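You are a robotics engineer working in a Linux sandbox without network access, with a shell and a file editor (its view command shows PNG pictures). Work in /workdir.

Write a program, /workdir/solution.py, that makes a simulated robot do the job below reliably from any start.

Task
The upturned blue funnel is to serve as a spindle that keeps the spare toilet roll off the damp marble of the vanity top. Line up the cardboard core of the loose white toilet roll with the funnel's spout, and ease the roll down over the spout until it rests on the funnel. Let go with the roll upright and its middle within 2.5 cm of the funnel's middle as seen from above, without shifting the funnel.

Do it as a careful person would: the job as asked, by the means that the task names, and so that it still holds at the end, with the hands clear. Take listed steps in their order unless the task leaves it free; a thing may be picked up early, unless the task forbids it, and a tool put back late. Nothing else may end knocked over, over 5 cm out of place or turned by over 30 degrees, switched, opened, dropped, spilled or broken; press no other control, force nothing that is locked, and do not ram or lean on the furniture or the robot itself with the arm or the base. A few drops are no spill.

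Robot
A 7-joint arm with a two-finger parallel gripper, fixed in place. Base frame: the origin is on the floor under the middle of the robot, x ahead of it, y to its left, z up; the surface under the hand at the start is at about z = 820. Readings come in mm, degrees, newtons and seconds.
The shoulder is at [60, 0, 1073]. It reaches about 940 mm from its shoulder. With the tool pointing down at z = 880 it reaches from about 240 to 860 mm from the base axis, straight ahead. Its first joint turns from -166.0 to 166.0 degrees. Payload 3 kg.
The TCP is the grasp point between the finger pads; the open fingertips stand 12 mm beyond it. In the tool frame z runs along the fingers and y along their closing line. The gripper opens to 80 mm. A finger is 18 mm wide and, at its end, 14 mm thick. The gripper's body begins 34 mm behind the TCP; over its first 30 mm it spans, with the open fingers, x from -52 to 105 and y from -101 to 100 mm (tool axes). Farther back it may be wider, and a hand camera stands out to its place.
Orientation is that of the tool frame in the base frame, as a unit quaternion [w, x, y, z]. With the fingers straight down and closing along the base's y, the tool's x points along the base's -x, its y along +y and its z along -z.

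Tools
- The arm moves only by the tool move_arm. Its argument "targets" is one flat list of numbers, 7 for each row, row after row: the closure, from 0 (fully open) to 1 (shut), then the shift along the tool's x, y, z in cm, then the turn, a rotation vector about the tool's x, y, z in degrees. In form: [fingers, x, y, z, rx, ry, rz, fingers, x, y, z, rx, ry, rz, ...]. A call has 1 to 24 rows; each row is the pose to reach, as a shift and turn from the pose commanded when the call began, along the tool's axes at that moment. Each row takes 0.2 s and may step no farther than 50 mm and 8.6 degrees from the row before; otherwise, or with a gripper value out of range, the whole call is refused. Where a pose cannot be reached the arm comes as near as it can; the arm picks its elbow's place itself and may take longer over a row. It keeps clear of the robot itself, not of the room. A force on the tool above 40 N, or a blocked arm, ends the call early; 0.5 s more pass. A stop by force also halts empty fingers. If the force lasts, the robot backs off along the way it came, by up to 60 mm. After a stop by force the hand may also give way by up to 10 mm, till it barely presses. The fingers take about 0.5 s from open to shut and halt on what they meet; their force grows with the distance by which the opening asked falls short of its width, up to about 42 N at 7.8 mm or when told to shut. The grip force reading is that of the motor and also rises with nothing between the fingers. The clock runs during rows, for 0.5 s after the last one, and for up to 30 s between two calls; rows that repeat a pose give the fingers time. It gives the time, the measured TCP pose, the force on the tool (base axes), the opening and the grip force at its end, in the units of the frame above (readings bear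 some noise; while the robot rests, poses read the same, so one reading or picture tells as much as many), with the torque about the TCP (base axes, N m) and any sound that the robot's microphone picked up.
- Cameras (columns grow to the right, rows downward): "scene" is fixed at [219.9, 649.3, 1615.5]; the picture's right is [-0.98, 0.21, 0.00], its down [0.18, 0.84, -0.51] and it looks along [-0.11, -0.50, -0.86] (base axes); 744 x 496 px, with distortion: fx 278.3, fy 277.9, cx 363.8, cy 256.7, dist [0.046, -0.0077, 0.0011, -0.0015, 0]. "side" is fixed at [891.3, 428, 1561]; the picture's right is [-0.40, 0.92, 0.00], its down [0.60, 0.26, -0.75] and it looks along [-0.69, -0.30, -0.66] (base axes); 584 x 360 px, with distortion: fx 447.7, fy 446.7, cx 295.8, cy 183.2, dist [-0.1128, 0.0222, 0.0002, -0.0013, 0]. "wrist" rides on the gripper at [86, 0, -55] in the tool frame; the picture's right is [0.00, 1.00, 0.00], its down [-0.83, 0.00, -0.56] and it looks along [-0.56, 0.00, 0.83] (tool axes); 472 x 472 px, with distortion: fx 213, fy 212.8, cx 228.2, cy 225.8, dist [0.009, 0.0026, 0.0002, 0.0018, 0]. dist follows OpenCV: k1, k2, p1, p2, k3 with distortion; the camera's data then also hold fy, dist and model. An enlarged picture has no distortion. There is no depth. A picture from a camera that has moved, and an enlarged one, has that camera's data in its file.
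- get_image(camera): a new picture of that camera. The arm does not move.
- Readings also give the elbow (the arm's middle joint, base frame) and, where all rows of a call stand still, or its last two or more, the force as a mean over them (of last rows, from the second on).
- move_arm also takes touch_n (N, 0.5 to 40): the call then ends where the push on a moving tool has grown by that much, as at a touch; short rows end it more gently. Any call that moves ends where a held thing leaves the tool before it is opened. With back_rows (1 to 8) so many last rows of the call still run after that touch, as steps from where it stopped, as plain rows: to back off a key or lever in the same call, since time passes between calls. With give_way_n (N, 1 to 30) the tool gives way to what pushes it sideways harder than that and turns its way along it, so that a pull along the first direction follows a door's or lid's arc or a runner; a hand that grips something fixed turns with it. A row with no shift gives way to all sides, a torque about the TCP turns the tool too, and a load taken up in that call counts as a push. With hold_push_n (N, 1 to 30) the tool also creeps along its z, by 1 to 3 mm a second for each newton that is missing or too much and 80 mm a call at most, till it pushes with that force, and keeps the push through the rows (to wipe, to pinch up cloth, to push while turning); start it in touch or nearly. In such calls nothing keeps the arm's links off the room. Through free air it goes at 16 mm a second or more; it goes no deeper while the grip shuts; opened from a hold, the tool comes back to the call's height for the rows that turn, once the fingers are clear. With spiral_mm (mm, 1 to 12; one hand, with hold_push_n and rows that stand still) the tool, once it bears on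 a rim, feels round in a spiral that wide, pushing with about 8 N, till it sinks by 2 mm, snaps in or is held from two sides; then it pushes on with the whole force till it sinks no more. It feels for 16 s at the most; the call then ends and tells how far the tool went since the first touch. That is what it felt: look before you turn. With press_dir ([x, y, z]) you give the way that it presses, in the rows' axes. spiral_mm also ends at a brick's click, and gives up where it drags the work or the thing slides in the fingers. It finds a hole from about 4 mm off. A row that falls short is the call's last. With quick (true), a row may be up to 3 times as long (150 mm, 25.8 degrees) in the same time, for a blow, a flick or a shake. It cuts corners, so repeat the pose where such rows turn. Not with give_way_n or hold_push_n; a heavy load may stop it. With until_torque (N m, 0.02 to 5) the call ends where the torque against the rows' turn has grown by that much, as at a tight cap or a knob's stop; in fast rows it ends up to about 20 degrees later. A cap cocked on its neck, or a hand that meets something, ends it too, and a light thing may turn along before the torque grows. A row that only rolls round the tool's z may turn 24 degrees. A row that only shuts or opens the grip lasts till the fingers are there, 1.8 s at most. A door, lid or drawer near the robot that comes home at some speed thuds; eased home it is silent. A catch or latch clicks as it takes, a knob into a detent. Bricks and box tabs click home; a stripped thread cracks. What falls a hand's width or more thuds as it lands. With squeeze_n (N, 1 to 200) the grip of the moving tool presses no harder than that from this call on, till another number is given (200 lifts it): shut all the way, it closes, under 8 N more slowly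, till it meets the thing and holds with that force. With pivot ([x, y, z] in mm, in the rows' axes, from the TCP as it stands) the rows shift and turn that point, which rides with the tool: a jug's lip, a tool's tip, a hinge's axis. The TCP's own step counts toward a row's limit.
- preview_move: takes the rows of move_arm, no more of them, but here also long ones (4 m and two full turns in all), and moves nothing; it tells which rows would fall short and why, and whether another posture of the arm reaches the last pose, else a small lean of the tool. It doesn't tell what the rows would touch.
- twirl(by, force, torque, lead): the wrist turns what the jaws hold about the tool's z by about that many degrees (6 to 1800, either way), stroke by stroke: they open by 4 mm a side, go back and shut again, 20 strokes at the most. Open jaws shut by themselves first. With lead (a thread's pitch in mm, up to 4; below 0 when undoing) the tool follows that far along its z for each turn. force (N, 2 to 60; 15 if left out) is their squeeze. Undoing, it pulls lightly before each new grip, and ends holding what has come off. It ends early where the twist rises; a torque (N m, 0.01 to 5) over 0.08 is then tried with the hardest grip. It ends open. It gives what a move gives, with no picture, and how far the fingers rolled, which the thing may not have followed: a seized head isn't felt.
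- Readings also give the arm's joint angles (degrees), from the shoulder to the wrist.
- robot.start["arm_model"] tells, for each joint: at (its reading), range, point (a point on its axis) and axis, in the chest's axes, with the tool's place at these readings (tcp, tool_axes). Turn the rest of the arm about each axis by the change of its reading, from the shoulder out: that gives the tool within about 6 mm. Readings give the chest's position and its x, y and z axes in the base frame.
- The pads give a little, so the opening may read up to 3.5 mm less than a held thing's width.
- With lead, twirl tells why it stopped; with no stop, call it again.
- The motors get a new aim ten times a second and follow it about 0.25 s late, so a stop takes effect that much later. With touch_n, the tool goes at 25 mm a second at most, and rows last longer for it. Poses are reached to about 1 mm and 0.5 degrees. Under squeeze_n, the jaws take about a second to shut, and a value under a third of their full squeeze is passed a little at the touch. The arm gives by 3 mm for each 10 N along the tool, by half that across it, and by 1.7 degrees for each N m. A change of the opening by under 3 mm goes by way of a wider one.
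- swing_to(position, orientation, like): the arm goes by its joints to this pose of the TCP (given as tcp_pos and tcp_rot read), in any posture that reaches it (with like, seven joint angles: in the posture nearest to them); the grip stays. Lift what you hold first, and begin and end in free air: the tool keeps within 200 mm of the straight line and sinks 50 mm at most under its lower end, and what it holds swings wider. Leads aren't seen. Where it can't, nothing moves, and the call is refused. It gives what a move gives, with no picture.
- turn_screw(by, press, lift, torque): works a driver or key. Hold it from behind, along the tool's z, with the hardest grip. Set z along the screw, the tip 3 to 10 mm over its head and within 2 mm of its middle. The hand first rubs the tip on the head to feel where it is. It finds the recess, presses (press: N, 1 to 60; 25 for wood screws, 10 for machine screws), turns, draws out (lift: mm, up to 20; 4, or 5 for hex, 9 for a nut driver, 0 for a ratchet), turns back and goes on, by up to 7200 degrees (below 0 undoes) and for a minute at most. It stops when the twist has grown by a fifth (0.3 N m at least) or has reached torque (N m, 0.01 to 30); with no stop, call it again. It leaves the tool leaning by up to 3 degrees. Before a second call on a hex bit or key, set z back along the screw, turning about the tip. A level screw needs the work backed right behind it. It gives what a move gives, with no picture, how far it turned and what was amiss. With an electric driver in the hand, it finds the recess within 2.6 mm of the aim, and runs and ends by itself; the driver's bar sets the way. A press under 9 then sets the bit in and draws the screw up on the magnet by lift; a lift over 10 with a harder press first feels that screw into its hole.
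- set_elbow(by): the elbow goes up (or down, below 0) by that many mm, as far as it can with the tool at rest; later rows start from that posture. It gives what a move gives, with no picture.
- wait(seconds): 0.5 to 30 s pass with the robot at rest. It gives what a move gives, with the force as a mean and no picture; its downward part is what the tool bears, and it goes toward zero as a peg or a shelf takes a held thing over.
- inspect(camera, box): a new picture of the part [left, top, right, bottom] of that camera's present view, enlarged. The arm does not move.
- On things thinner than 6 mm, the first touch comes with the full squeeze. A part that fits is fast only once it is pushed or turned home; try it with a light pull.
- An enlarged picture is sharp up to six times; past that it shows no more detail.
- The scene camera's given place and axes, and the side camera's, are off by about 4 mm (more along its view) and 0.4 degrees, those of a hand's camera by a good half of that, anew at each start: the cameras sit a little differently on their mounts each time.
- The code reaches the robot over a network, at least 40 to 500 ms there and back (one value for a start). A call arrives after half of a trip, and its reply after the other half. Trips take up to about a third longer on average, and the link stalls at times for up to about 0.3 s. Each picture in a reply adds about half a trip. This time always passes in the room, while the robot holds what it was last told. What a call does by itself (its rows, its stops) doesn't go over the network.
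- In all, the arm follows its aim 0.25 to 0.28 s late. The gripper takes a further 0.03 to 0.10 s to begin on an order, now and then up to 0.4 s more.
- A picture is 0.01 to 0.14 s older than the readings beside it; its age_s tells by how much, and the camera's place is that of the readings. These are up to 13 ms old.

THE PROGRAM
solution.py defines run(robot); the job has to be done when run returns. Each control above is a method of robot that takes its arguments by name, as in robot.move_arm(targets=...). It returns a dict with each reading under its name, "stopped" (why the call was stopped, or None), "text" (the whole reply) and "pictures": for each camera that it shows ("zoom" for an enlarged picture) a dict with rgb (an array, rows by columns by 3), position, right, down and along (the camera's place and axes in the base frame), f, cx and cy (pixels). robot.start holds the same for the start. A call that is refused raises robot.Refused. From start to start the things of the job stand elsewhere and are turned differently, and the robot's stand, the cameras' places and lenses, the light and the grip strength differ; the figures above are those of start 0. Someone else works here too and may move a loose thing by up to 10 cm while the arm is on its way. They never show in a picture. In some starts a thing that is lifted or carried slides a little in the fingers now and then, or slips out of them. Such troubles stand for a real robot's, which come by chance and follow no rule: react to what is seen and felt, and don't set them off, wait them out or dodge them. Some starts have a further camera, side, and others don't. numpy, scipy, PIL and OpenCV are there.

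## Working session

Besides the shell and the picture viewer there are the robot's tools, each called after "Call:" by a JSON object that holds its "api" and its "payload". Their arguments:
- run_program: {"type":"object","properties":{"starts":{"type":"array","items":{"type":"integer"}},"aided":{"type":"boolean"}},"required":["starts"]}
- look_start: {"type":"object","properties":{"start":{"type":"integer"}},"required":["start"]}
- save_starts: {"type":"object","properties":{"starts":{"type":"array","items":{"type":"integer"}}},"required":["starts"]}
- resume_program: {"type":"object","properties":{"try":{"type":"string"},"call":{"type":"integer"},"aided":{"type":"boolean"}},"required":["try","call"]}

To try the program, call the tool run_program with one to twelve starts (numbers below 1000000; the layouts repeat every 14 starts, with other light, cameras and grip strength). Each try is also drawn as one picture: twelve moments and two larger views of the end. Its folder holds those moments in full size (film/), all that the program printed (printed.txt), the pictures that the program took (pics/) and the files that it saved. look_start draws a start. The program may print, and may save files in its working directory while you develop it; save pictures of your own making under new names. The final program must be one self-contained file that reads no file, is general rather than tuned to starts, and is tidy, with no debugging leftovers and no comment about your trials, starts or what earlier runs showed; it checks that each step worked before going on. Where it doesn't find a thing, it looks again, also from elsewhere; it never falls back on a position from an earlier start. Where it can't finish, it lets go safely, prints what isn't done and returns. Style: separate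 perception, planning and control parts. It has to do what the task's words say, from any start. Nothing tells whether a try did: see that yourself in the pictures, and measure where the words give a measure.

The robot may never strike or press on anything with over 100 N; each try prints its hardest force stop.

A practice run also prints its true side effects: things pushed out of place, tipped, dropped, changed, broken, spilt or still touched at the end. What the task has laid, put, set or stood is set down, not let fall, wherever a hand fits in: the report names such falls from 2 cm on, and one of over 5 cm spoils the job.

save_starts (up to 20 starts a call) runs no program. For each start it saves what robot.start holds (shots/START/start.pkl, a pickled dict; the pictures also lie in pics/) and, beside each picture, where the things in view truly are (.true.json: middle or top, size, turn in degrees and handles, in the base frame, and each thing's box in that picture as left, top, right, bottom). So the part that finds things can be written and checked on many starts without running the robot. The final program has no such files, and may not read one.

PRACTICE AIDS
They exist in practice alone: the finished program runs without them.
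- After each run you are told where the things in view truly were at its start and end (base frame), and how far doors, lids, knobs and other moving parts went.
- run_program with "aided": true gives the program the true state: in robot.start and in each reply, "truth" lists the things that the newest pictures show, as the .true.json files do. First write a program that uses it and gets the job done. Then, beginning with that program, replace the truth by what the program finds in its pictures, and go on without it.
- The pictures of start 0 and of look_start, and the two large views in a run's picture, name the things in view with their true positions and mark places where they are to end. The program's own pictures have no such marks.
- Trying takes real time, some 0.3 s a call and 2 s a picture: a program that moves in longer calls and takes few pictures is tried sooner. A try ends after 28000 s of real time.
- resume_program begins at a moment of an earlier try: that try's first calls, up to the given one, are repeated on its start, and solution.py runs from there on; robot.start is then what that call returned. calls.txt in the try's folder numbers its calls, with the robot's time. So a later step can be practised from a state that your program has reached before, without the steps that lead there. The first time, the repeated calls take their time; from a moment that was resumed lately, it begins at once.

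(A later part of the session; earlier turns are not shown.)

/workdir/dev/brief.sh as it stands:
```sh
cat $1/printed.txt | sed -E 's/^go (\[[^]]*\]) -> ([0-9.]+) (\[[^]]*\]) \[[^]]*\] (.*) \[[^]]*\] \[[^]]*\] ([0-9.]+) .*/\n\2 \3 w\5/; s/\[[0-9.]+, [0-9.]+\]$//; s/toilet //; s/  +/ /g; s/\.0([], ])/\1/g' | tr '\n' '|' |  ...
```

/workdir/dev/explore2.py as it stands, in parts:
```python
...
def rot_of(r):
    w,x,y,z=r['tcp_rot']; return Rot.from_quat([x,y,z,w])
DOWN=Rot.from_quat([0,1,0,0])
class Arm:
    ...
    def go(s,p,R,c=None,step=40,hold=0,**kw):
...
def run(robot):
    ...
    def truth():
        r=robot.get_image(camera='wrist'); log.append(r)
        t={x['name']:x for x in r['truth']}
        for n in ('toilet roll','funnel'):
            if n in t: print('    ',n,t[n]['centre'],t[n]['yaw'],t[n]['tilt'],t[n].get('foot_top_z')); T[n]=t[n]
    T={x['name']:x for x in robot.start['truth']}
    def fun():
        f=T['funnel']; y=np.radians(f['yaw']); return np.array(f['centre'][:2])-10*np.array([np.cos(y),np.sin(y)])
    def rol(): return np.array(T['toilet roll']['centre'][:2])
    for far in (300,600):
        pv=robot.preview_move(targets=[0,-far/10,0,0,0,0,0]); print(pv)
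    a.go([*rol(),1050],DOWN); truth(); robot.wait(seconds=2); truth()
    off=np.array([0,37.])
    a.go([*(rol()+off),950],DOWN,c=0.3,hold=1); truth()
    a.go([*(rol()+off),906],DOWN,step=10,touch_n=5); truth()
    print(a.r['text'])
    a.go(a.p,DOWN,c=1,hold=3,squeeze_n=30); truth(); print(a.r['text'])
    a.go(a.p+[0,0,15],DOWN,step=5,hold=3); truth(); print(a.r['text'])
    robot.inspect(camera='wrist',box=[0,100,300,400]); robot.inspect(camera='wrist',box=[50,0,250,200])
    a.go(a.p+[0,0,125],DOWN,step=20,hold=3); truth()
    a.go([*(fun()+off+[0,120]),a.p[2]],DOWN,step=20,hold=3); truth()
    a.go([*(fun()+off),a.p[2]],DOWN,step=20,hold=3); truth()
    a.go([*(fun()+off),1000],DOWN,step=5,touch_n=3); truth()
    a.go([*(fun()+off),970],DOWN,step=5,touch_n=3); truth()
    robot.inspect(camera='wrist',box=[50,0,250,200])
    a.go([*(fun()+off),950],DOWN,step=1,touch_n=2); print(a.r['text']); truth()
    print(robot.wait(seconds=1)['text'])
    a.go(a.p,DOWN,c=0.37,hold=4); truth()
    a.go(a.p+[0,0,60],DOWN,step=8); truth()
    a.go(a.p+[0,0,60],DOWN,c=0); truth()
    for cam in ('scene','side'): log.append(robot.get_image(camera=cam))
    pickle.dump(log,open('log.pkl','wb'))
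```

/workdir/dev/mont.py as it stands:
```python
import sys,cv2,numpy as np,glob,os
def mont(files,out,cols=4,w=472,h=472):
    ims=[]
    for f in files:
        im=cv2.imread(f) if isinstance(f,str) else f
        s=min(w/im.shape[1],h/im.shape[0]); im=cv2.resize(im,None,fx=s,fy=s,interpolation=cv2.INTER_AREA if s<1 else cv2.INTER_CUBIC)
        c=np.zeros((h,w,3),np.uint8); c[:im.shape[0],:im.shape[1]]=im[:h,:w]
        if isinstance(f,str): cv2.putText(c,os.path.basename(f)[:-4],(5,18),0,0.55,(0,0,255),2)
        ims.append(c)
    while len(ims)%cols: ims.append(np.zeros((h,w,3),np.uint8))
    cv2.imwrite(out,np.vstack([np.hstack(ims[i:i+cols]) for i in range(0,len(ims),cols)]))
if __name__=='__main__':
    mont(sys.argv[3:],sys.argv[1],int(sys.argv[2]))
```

```bash
cd /workdir; bash dev/brief.sh runs/006_start0
```

```text
|3 [365, 345.9, 1051] w79.9| roll [365, 348, 869] -118 0 | funnel [516, 163, 882] 111 0 |GRASP 0 -1 [ 0. -38.]
4.8 [365.5, 308.6, 1001.2] w56.1
6.6 [364.7, 309, 946.4] w56.1| roll [372, 295, 869] -117 0 | funnel [516, 163, 882] 111 0 
8.4 [370.3, 256, 946.4] w56.1| roll [372, 295, 869] -117 0 | funnel [516, 163, 882] 111 0 
10.6 [371.6, 257, 906.8] w56.1
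12.8 [371.6, 256.8, 907.1] w30.6
15.4 [371.3, 256.5, 1045.2] w30.4| roll [372, 294, 1007] -117 0 | funnel [516, 163, 882] 111 0 
18.8 [519.7, 116.1, 1045.8] w30.4| roll [520, 154, 1008] -117 0 | funnel [516, 163, 882] 111 0 
21.3 [519.2, 116.3, 990.6] w30.4| roll [520, 154, 953] -117 0 | funnel [516, 163, 882] 111 0 
25.6 [520.2, 115.2, 975.8] w30.4| mean [-0.09, -0.13, -1.1]| roll [521, 153, 938] -117 0 | funnel [517, 162, 882] 111 0 
27.8 [519.2, 115.8, 972.3] w30.4| mean [-0.13, -0.08, -1.09]| roll [520, 153, 934] -117 0 | funnel [517, 159, 882] 112 0 
29.9 [519.4, 116, 968.8] w30.4| mean [-0.1, -0.05, -1.33]| roll [520, 153, 931] -117 0 | funnel [517, 157, 882] 112 0 
31.9 [520.1, 115.8, 968.2] w30.0| mean [-1.53, -0.48, 4.82]| roll [521, 153, 930] -117 0 | funnel [517, 156, 882] 112 0 
34.2 [520.3, 116.4, 1045.3] w30.2| roll [521, 154, 1007] -117 0 | funnel [517, 156, 882] 112 0 
37.5 [364.2, 311.9, 1046.5] w30.2
39.4 [364.9, 312.1, 912.1] w30.2
40.9 [365, 311, 906.9] w30.2
42.5 [365.1, 309.8, 906.8] w52.1
44 [365.7, 310, 1006.7] w52.1| roll [366, 349, 869] -117 0 | funnel [517, 156, 882] 112 0 |GRASP -90 1 [3.80000000e+01 8.43769499e-15]
47.5 [405.2, 347.5, 999.7] w56.6
49.3 [404.4, 347.9, 944.6] w56.6| roll [366, 349, 869] -117 0 | funnel [517, 156, 882] 112 0 
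51.5 [404.3, 348.4, 905.6] w56.6
53.5 [404.3, 348.3, 905.6] w30.9
56 [403.6, 347.1, 1045.5] w30.6| roll [366, 348, 1009] -118 0 | funnel [517, 156, 882] 112 0 
59.9 [559.8, 146, 1044.1] w30.6| roll [522, 147, 1008] -118 0 | funnel [517, 156, 882] 112 0 
62.3 [558, 145.5, 989.2] w30.6| roll [520, 146, 953] -118 0 | funnel [517, 156, 882] 112 0 
66.6 [559.3, 145.8, 976] w30.5| mean [0.04, 0.02, -1.22]| roll [521, 147, 940] -118 0 | funnel [517, 156, 882] 112 0 
68.8 [559.4, 146.3, 971.3] w30.5| mean [0.13, -0.2, -1.14]| roll [521, 147, 935] -118 0 | funnel [520, 156, 882] 112 0 
70.9 [559, 145.3, 968.8] w30.5| mean [-0.12, -0.05, -0.88]| roll [521, 146, 932] -118 0 | funnel [522, 156, 882] 112 0 
73 [559.2, 145.2, 966.7] w30.5| mean [-0.18, -0.35, 1.53]| roll [521, 146, 930] -118 0 | funnel [523, 156, 882] 112 0 
74.8 [559.7, 146.1, 966.7] w30.5| mean [-0.34, -1.3, 7.47]| roll [522, 146, 930] -118 1 | funnel [523, 156, 882] 112 0 
77.3 [558.9, 147, 1046.1] w30.6| roll [521, 147, 1010] -118 0 | funnel [523, 156, 882] 112 0 
80.5 [405, 348.2, 1046] w30.6
82.5 [403.6, 346.3, 911.4] w30.5
84.2 [402.4, 347.2, 905.7] w30.5
85.8 [403, 347.2, 905.8] w52.4
87.3 [403.5, 349.1, 1005.8] w52.4| roll [365, 347, 869] -118 0 | funnel [523, 156, 882] 112 0 |GRASP -45 -1 [-26.87005769 -26.87005769]
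89.2 [338.5, 319.7, 999.3] w56.3
91 [337.5, 319.9, 945.8] w56.3| roll [365, 347, 869] -118 0 | funnel [523, 156, 882] 112 0 
93.2 [337.4, 320.8, 905.8] w56.3
95.2 [337.6, 320.6, 906.1] w29.2
97.8 [337.5, 319.2, 1045.1] w29.1| roll [364, 345, 1008] -118 0 | funnel [523, 156, 882] 112 0 
101.7 [501, 119.4, 1047.1] w29.1| roll [527, 145, 1010] -118 0 | funnel [523, 156, 882] 112 0 
104.1 [499.5, 119.2, 989.8] w29.1| roll [525, 145, 953] -118 0 | funnel [523, 156, 882] 112 0 
108.4 [500.1, 119.2, 975.8] w29.1| mean [-0.13, -0.03, -1]| roll [526, 145, 939] -118 0 | funnel [523, 155, 882] 112 0 
110.6 [500.1, 119.3, 971.9] w29.1| mean [0.08, -0.11, -1.08]| roll [526, 145, 935] -118 0 | funnel [520, 152, 882] 112 0 
112.7 [500.1, 119.4, 969.1] w29.1| mean [-0.09, 0, -1.14]| roll [526, 145, 932] -118 0 | funnel [519, 151, 882] 112 0 
114.8 [499.7, 119.4, 967.3] w29.1| mean [-0.4, -0.3, 2.78]| roll [526, 145, 930] -118 0 | funnel [517, 151, 882] 112 0 
117 [499.6, 120.3, 1045.8] w29.1| roll [526, 146, 1009] -118 0 | funnel [517, 151, 882] 112 0 
120.3 [338.4, 320.2, 1046.5] w29.1
122.2 [338.5, 321.5, 913] w29.1
123.8 [338.6, 321.6, 906] w29.2
125.4 [338.5, 321.6, 906] w52.6
126.9 [338.9, 323, 1006.9] w52.6| roll [365, 348, 869] -118 0 | funnel [517, 151, 882] 112 0 |
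```

```bash
cd /workdir; python3 - <<'E'
s=open('dev/explore2.py').read()
head=s[:s.index("    for far in")]
body='''
    a.go([*rol(),1050],DOWN); truth()
    R=DOWN; o=np.array([0,38.])
    a.go([*(rol()+o),1000],R,c=0.3)
    for k in range(4):
        p=rol()
        a.go([*(p+o),945],R,c=0.3,hold=4); truth()
        if np.linalg.norm(rol()-p)<2: break
    a.go([*(rol()+o),906],R,step=10,touch_n=5); truth()
    print('SQ 6')
    a.go(a.p,R,c=1,hold=3,squeeze_n=6); truth()
    a.go(a.p+[0,0,10],R,step=5,hold=3); truth()
    for sq in (10,15,20,30,45,30,20,15,10,8,6,5,4,3,2):
        print('SQ',sq)
        a.go(a.p,R,c=1,hold=5,squeeze_n=sq); print('   F',a.r['gripper_force'],a.r['mean force']); truth()
    a.go(a.p,R,c=0.3,hold=4); truth()
    pickle.dump(log,open('log.pkl','wb'))
'''
open('solution.py','w').write(head+body)
E
```

```text
(no output)
```

Call:
{"api": "run_program", "payload": {"starts": [0], "aided": true}}

```text
start 0: the program ran to its end; ended at 44 s after 43 calls; force stops 0; side effects: none; picture: runs/007_start0/film.png
truly, at the start (base frame, mm): toilet roll middle [365.0, 348.0, 869.0], turned -118.0 degrees; funnel middle [516.0, 163.0, 882.0], turned 111.0 degrees
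truly, at the end (base frame, mm): toilet roll middle [365.0, 349.0, 869.0], turned -119.0 degrees; funnel middle [516.0, 163.0, 882.0], turned 111.0 degrees; middle vanity drawer middle [417.0, 360.0, 733.0], slid to 0.0 (shut 0.0, open 300.0); soap box middle [470.0, 606.0, 837.0], turned -90.0 degrees
truly, parts that move: middle vanity drawer slides from 0 (shut) to 300 (open) mm: 0 at the start, 0 to 0 on the way, 0 at the end
.0, 945.0]
SQ 15
go [365. 386. 916.] -> 28.7 [364.9, 385.5, 916.5] [-0.001, 0.0, 1.0, 0.003] None [0.5, -0.3, -1.4] [0.05, 0.03, -0.01] 31.3 17.9
   F 17.9 [0.29, -0.03, -0.89]
     toilet roll [364.0, 348.0, 879.0] -119.0 0 [829.0, 928.0]
     funnel [516.0, 163.0, 882.0] 111.0 0 [820.0, 945.0]
SQ 10
go [365. 386. 916.] -> 30.5 [365.0, 385.6, 916.2] [-0.002, 0.0, 1.0, -0.001] None [0.3, -1.3, -1.0] [0.06, 0.03, 0.0] 31.6 12.2
   F 12.2 [0.14, 0.03, -1.07]
     toilet roll [364.0, 348.0, 878.0] -119.0 0 [829.0, 928.0]
     funnel [516.0, 163.0, 882.0] 111.0 0 [820.0, 945.0]
SQ 8
go [365. 386. 916.] -> 32.4 [365.0, 385.6, 915.8] [-0.002, 0.0, 1.0, -0.001] None [0.0, 0.0, -1.5] [0.04, -0.01, 0.0] 32.4 10.6
   F 10.6 [0.02, -0.06, -0.94]
     toilet roll [364.0, 348.0, 878.0] -119.0 0 [829.0, 927.0]
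     funnel [516.0, 163.0, 882.0] 111.0 0 [820.0, 945.0]
SQ 6
go [365. 386. 916.] -> 34.2 [365.0, 385.6, 916.4] [-0.002, 0.0, 1.0, 0.0] None [0.6, 0.3, -0.6] [-0.01, 0.03, 0.01] 32.8 7.9
   F 7.9 [-0.01, 0.04, -1.16]
     toilet roll [364.0, 348.0, 878.0] -119.0 0 [829.0, 928.0]
     funnel [516.0, 163.0, 882.0] 111.0 0 [820.0, 945.0]
SQ 5
go [365. 386. 916.] -> 36.1 [365.0, 385.7, 916.5] [-0.002, 0.0, 1.0, 0.0] None [0.1, -1.0, -1.0] [0.06, -0.01, 0.0] 32.8 7.7
   F 7.7 [-0.07, -0.06, -1.19]
     toilet roll [364.0, 348.0, 878.0] -119.0 0 [829.0, 928.0]
     funnel [516.0, 163.0, 882.0] 111.0 0 [820.0, 945.0]
SQ 4
go [365. 386. 916.] -> 38.0 [365.0, 385.7, 916.5] [-0.002, 0.0, 1.0, 0.0] None [0.9, -0.5, -0.7] [0.06, 0.0, 0.0] 32.8 6.7
   F 6.7 [-0.03, 0.1, -1.17]
     toilet roll [364.0, 348.0, 878.0] -119.0 0 [829.0, 928.0]
     funnel [516.0, 163.0, 882.0] 111.0 0 [820.0, 945.0]
SQ 3
go [365. 386. 916.] -> 39.8 [365.1, 385.7, 915.9] [0.0, 0.0, 1.0, 0.0] None [0.0, 0.4, -1.6] [0.03, 0.01, 0.01] 33.5 6.1
   F 6.1 [-0.15, -0.03, -1.05]
     toilet roll [365.0, 348.0, 878.0] -119.0 0 [828.0, 927.0]
     funnel [516.0, 163.0, 882.0] 111.0 0 [820.0, 945.0]
SQ 2
go [365. 386. 916.] -> 41.7 [365.1, 385.7, 916.6] [0.0, 0.0, 1.0, 0.001] None [0.2, 0.1, -1.7] [0.06, 0.0, -0.01] 33.5 5.4
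   F 5.4 [0.12, 0.2, -1.06]
     toilet roll [365.0, 348.0, 879.0] -119.0 1 [829.0, 928.0]
     funnel [516.0, 163.0, 882.0] 111.0 0 [820.0, 945.0]
go [365. 386. 916.] -> 43.5 [365.1, 385.7, 916.6] [0.0, 0.0, 1.0, 0.001] None [-0.2, 0.6, 0.5] [-0.01, 0.0, -0.01] 55.6 0.0
     toilet roll [365.0, 349.0, 869.0] -119.0 0 [820.0, 918.0]
     funnel [516.0, 163.0, 882.0] 111.0 0 [820.0, 945.0]
```

```bash
cd /workdir; bash dev/brief.sh runs/007_start0 | sed 's/| funnel[^|]*//'; python3 dev/mont.py dev/m.png 4 $(ls runs/007_start0/pics/*.png | tail -n 19 | sed -n '1,3p;5p;7,8p;10p;12p;14p;16p;18,19p')
```

```text
|3 [365, 345.9, 1051] w79.9| roll [365, 348, 869] -118 0 
4 [365.5, 384.2, 1000.7] w56.1
5.8 [365.4, 383.9, 946.5] w56.1| roll [365, 348, 869] -118 0 
8 [364.9, 384.8, 906.4] w56.1| roll [365, 348, 869] -118 0 |SQ 6
10.9 [364.9, 384.8, 906.6] w34.5| roll [364, 347, 869] -119 0 
13.3 [364.6, 385, 916.7] w34.1| roll [364, 348, 879] -119 0 |SQ 10
15.7 [364.7, 385.2, 916.3] w33.1| F 6.8 [0.08, 0.19, -1.04]| roll [364, 348, 879] -119 0 |SQ 15
17.5 [364.8, 385.2, 916.1] w32.0| F 12.1 [-0.08, 0.07, -1.14]| roll [364, 348, 879] -119 0 |SQ 20
19.4 [364.8, 385.3, 916.5] w31.0| F 17.7 [-0.16, -0.13, -1.14]| roll [364, 348, 879] -119 0 |SQ 30
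21.2 [364.8, 385.3, 916.1] w30.7| F 22.3 [-0.14, 0.16, -1.21]| roll [364, 348, 878] -118 0 |SQ 45
23.1 [364.8, 385.4, 916.5] w29.3| F 37.8 [0.16, 0.09, -1.39]| roll [364, 348, 879] -119 0 |SQ 30
24.9 [364.8, 385.4, 916.1] w30.1| F 27.2 [-0.1, -0.07, -1.1]| roll [364, 348, 878] -119 0 |SQ 20
26.8 [364.9, 385.4, 916.5] w30.4| F 22.6 [0.08, -0.09, -1.18]| roll [364, 348, 879] -119 0 |SQ 15
28.7 [364.9, 385.5, 916.5] w31.3| F 17.9 [0.29, -0.03, -0.89]| roll [364, 348, 879] -119 0 |SQ 10
30.5 [365, 385.6, 916.2] w31.6| F 12.2 [0.14, 0.03, -1.07]| roll [364, 348, 878] -119 0 |SQ 8
32.4 [365, 385.6, 915.8] w32.4| F 10.6 [0.02, -0.06, -0.94]| roll [364, 348, 878] -119 0 |SQ 6
34.2 [365, 385.6, 916.4] w32.8| F 7.9 [-0.01, 0.04, -1.16]| roll [364, 348, 878] -119 0 |SQ 5
36.1 [365, 385.7, 916.5] w32.8| F 7.7 [-0.07, -0.06, -1.19]| roll [364, 348, 878] -119 0 |SQ 4
38 [365, 385.7, 916.5] w32.8| F 6.7 [-0.03, 0.1, -1.17]| roll [364, 348, 878] -119 0 |SQ 3
39.8 [365.1, 385.7, 915.9] w33.5| F 6.1 [-0.15, -0.03, -1.05]| roll [365, 348, 878] -119 0 |SQ 2
41.7 [365.1, 385.7, 916.6] w33.5| F 5.4 [0.12, 0.2, -1.06]| roll [365, 348, 879] -119 1 
43.5 [365.1, 385.7, 916.6] w55.6| roll [365, 349, 869] -119 0 |
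```

View /workdir/dev/m.png

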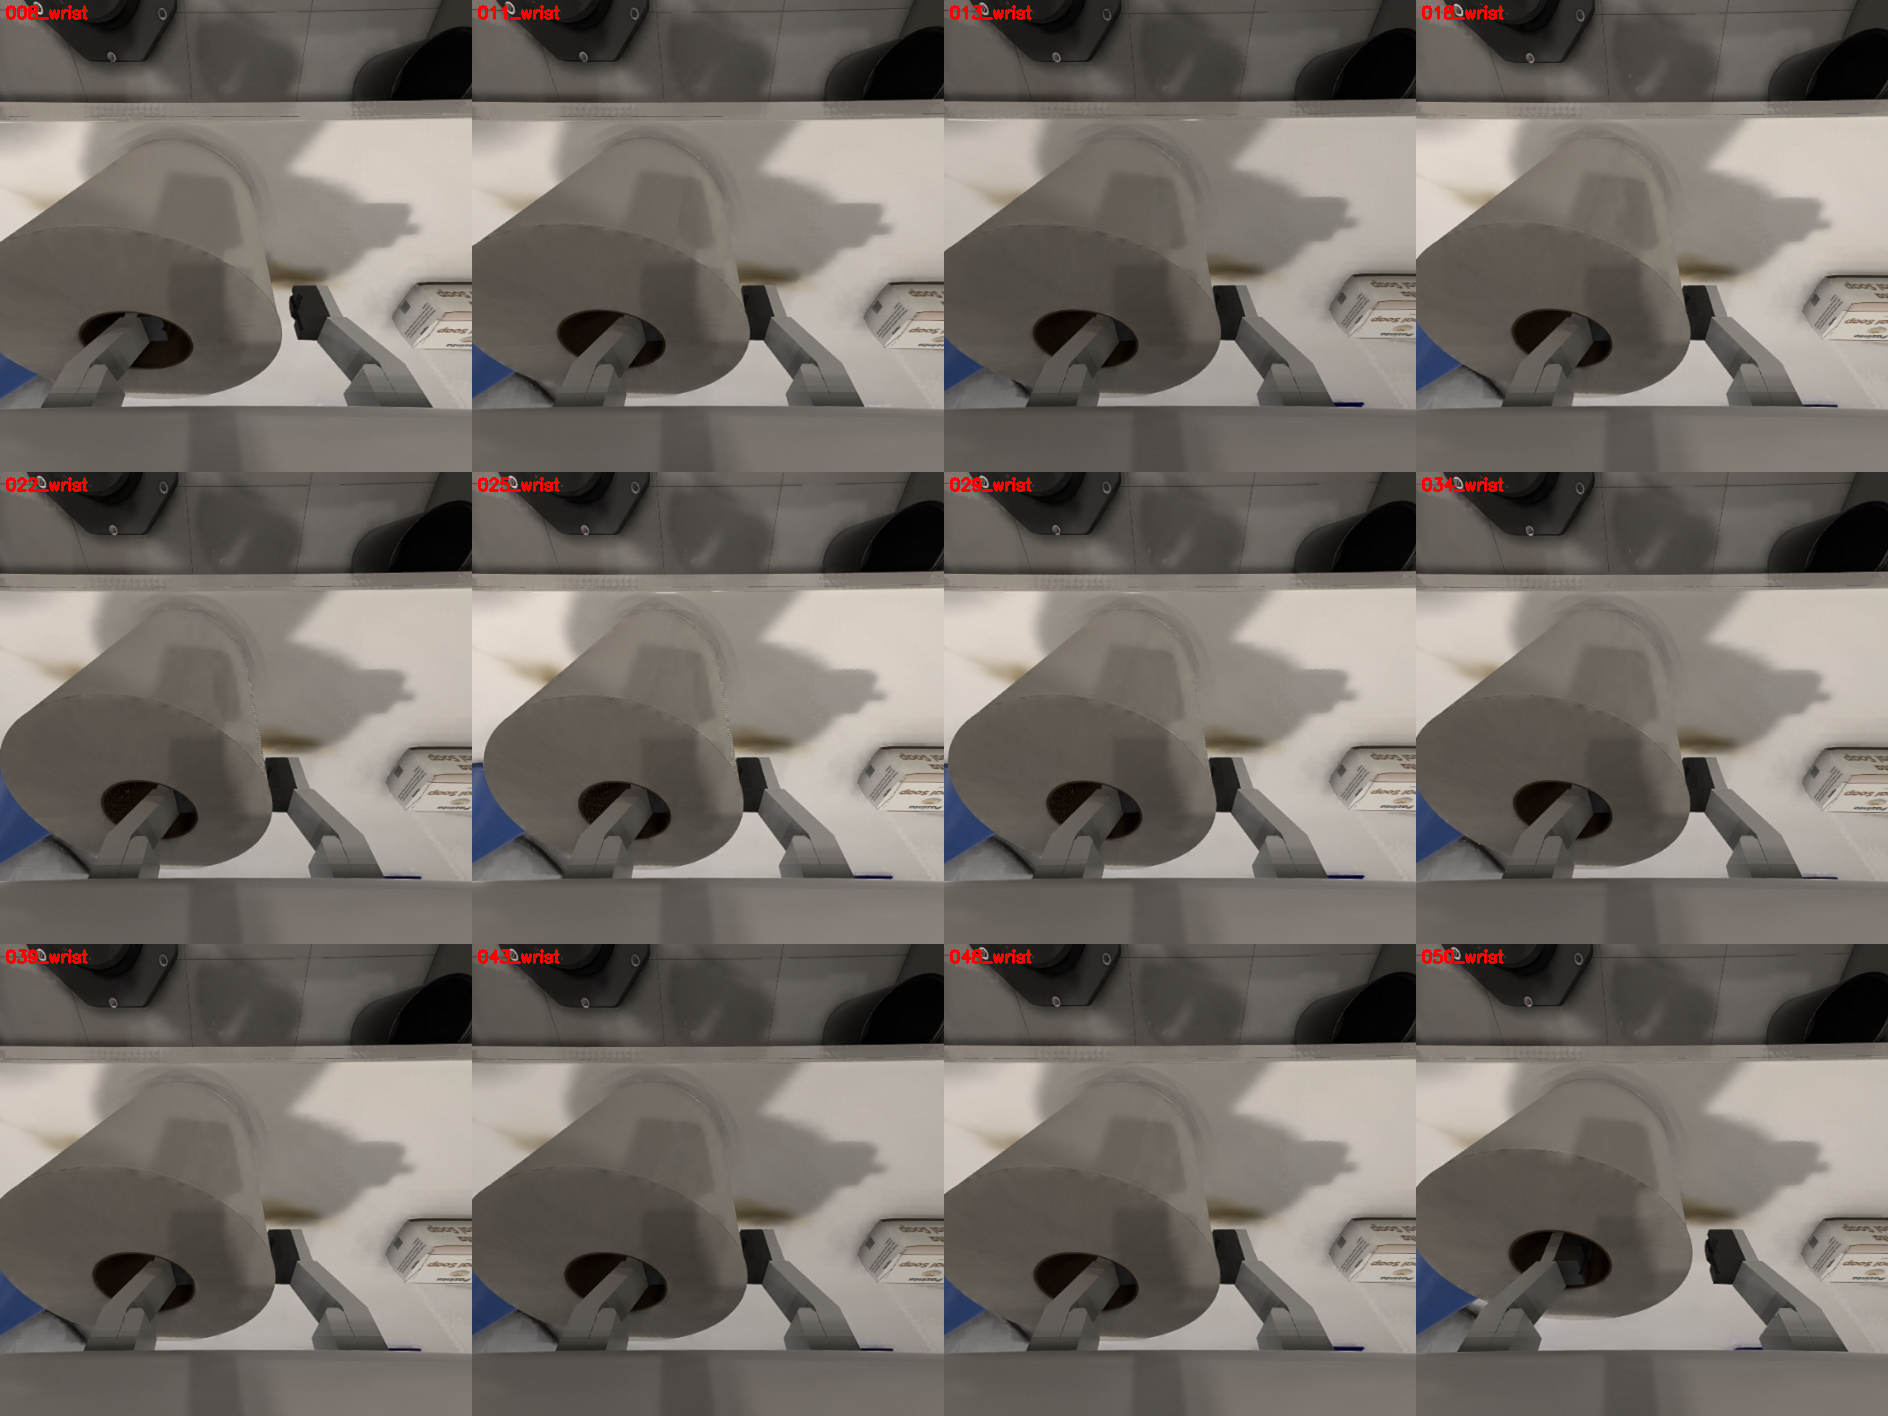

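```bash
cd /workdir; cat > dev/meas2.py <<'E'
import pickle,numpy as np,cv2
from scipy.spatial.transform import Rotation as Rot
from scipy.optimize import least_squares
log=pickle.load(open('runs/007_start0/log.pkl','rb'))
print(log[3].keys()); print(log[3]['text'])
def rays(c,uv):
    K=np.array([[c['f'],0,c['cx']],[0,c.get('fy',c['f']),c['cy']],[0,0,1]])
    n=cv2.undistortPoints(uv.reshape(-1,1,2).astype(float),K,np.array(c.get('dist',np.zeros(5))))[:,0]
    return np.outer(n[:,0],c['right'])+np.outer(n[:,1],c['down'])+c['along']
def back(c,uv,z):
    d=rays(c,uv); return c['position']+d*((z-c['position'][2])/d[:,2])[:,None]
W=[55.9,34.5,34.1,33.1,32,31,30.7,29.3,30.1,30.4,31.3,31.6,32.4,32.8,32.8,32.8,33.5,33.5]
for r,w in zip(log[2:],W):
    c=r['pictures']['wrist']; im=c['rgb'].astype(float); t=[x for x in r['truth'] if x['name']=='toilet roll'][0]
    g=cv2.resize(im.mean(2),None,fx=4,fy=4,interpolation=cv2.INTER_CUBIC)
    m=np.zeros(g.shape,np.uint8); m[300*4:380*4,60*4:215*4]=g[300*4:380*4,60*4:215*4]<62
    pts=cv2.convexHull(cv2.findNonZero(m))[:,0]/4-0.375
    P=back(c,pts,t['centre'][2]+49)[:,:2]
    s=least_squares(lambda p:(np.hypot((P[:,0]-p[0])/p[2],(P[:,1]-p[1])/p[3])-1)*20,[*t['centre'][:2],21,21],loss='cauchy',f_scale=.3)
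    print(w,t['centre'],s.x.round(2),'s',round(s.x[3]/21.1,3),'w/36',round(w/36,3))
# basin rim height
import json
def dark(c):
    g=c['rgb'].mean(2).astype(np.float32); bh=cv2.morphologyEx(g,cv2.MORPH_BLACKHAT,np.ones((9,9)))
    return np.argwhere((bh>50)&(g<70))[:,::-1].astype(float)
ims=[]
for z in (920,935,950,965):
    im=np.zeros((500,500,3),np.uint8)
    for (s,cam),col in (((0,'wrist'),(0,0,255)),((0,'scene'),(0,255,0)),((0,'side'),(255,100,0)),((14,'wrist'),(255,255,255))):
        c=pickle.load(open(f'shots/{s}/start.pkl','rb'))['pictures'][cam]
        P=back(c,dark(c),z)
        for p in P: cv2.circle(im,(int((p[0]-400)*.7),int((p[1]+500)*.7)),0,col)
    ims.append(im)
cv2.imwrite('dev/m.png',np.hstack(ims))
E
python3 dev/meas2.py
```

```text
dict_keys(['stopped', 'text', 'taken', 'truth', 'pictures'])
taken
55.9 [365.0, 348.0, 869.0] [362.53 349.52  21.3   21.33] s 1.011 w/36 1.553
34.5 [364.0, 347.0, 869.0] [362.18 350.83  21.54  19.94] s 0.945 w/36 0.958
34.1 [364.0, 348.0, 879.0] [363.55 355.06  23.86  24.04] s 1.139 w/36 0.947
33.1 [364.0, 348.0, 879.0] [1.46143955e+06 3.52480000e+02 1.46109491e+06 5.64712000e+03] s 267.636 w/36 0.919
32 [364.0, 348.0, 879.0] [135849.43 377650.3  278890.82 431660.92] s 20457.864 w/36 0.889
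31 [364.0, 348.0, 879.0] [ 13393.63 129596.96  53738.71 133218.97] s 6313.695 w/36 0.861
30.7 [364.0, 348.0, 878.0] [7.3130169e+05 3.5037000e+02 7.3095363e+05 3.9572600e+03] s 187.548 w/36 0.853
29.3 [364.0, 348.0, 879.0] [  10565.43 2321761.69  232540.96 2323642.97] s 110125.259 w/36 0.814
30.1 [364.0, 348.0, 878.0] [7.3057380e+05 3.5857000e+02 7.3022115e+05 5.0837300e+03] s 240.935 w/36 0.836
30.4 [364.0, 348.0, 879.0] [   6662.22 2644184.02  204920.93 2645078.79] s 125359.184 w/36 0.844
31.3 [364.0, 348.0, 879.0] [   3174.77 2919833.89  180959.88 2919833.42] s 138380.731 w/36 0.869
31.6 [364.0, 348.0, 878.0] [219137.16 374433.34 358758.97 471996.23] s 22369.489 w/36 0.878
32.4 [364.0, 348.0, 878.0] [4.57040000e+02 1.45987653e+06 1.67317600e+04 1.45955888e+06] s 69173.407 w/36 0.9
32.8 [364.0, 348.0, 878.0] [369.1  352.35  27.6   21.31] s 1.01 w/36 0.911
32.8 [364.0, 348.0, 878.0] [368.98 352.52  27.44  21.54] s 1.021 w/36 0.911
32.8 [364.0, 348.0, 878.0] [369.54 354.85  28.74  24.72] s 1.171 w/36 0.911
33.5 [365.0, 348.0, 878.0] [368.37 356.22  28.3   25.64] s 1.215 w/36 0.931
33.5 [365.0, 348.0, 879.0] [367.5  356.21  28.11  25.57] s 1.212 w/36 0.931
```

View /workdir/dev/m.png

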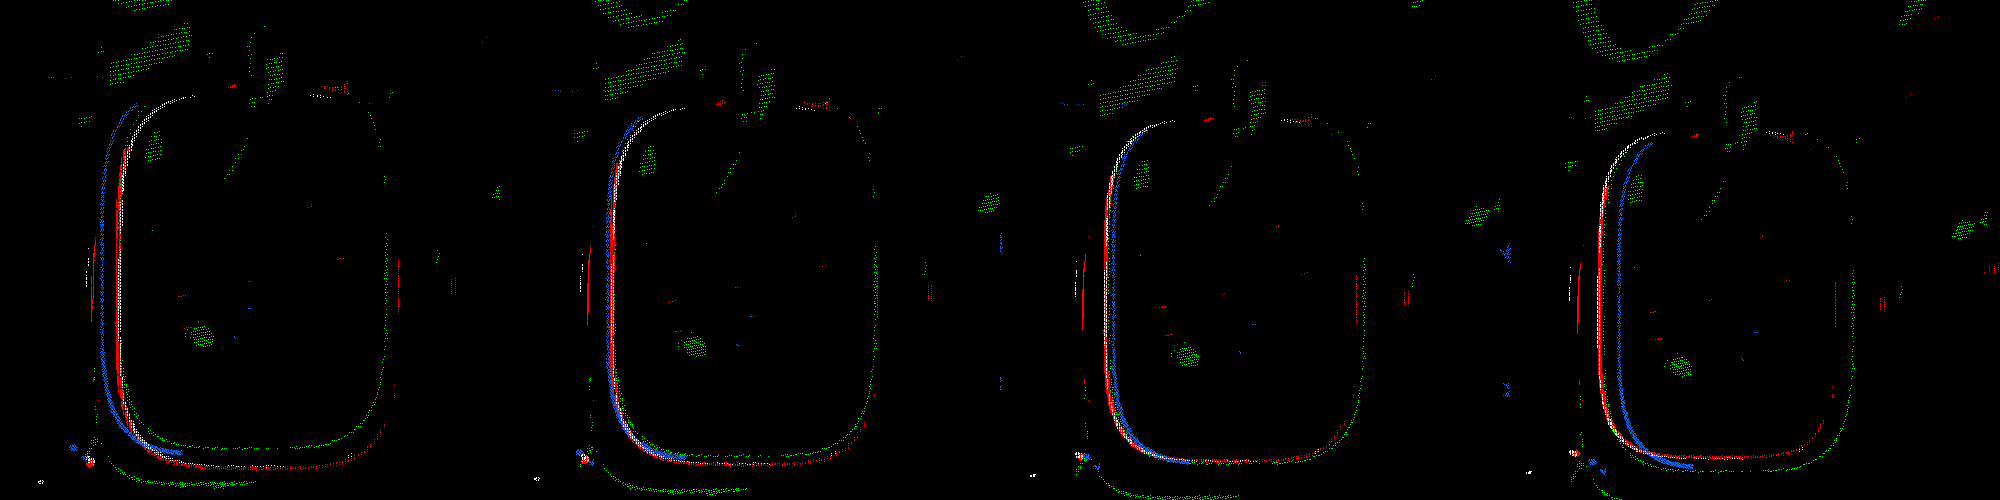

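```bash
cd /workdir; python3 - <<'E'
s=open('dev/explore2.py').read()
head=s[:s.index("    for far in")]
head=head.replace("if n in t: print(","if n in t and n=='toilet roll' and a.c==1: print('    inhand',np.round(rot_of(a.r).inv().apply(np.array(t[n]['centre'])-a.r['tcp_pos']),1).tolist(),'tilt',t[n]['tilt'],'')\n            if n in t: print(")
body='''
    def frame(p):
        b=np.degrees(np.arctan2(p[1],p[0]-60)); Rz=Rot.from_euler('z',b+60,degrees=True)
        return Rz*DOWN, Rz.apply([0,1,0])[:2]
    R,u=frame(rol())
    a.go([*(rol()+60*u),1050],R,c=0.3); truth()
    for k in range(4):
        p=rol()
        a.go([*(p+38*u),960],R,c=0.3,hold=2); truth()
        if np.linalg.norm(rol()-p)<2: break
    a.go([*(rol()+38*u),906],R,step=10,touch_n=5)
    a.go(a.p,R,c=1,hold=3,squeeze_n=8); truth()
    if a.r['width']<20: return
    for dz in (15,30,50,50):
        a.go(a.p+[0,0,dz],R,step=15,hold=2); truth()
    R,u=frame(fun()); 
    a.go([*((fun()+36*u+a.p[:2])/2),1051],R,step=20,hold=2); truth()
    for k in range(4):
        p=fun()
        a.go([*(p+36*u),1051],R,step=20,hold=2); truth()
        if np.linalg.norm(fun()-p)<2: break
    if a.r['width']>20:
        xy=fun()+38*a.r['width']/36*u
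        a.go([*xy,1010],R,step=8,hold=2); truth()
        a.go([*xy,974],R,step=8,hold=2); truth()
        a.go([*xy,954],R,step=1,touch_n=1.5); truth()
        a.go(a.p,R,c=0.35,hold=4); truth()
        a.go(a.p+[0,0,60],R,step=10); truth()
    pickle.dump(log,open('log.pkl','wb'))
'''
open('solution.py','w').write(head+body)
E
```

```text
(no output)
```

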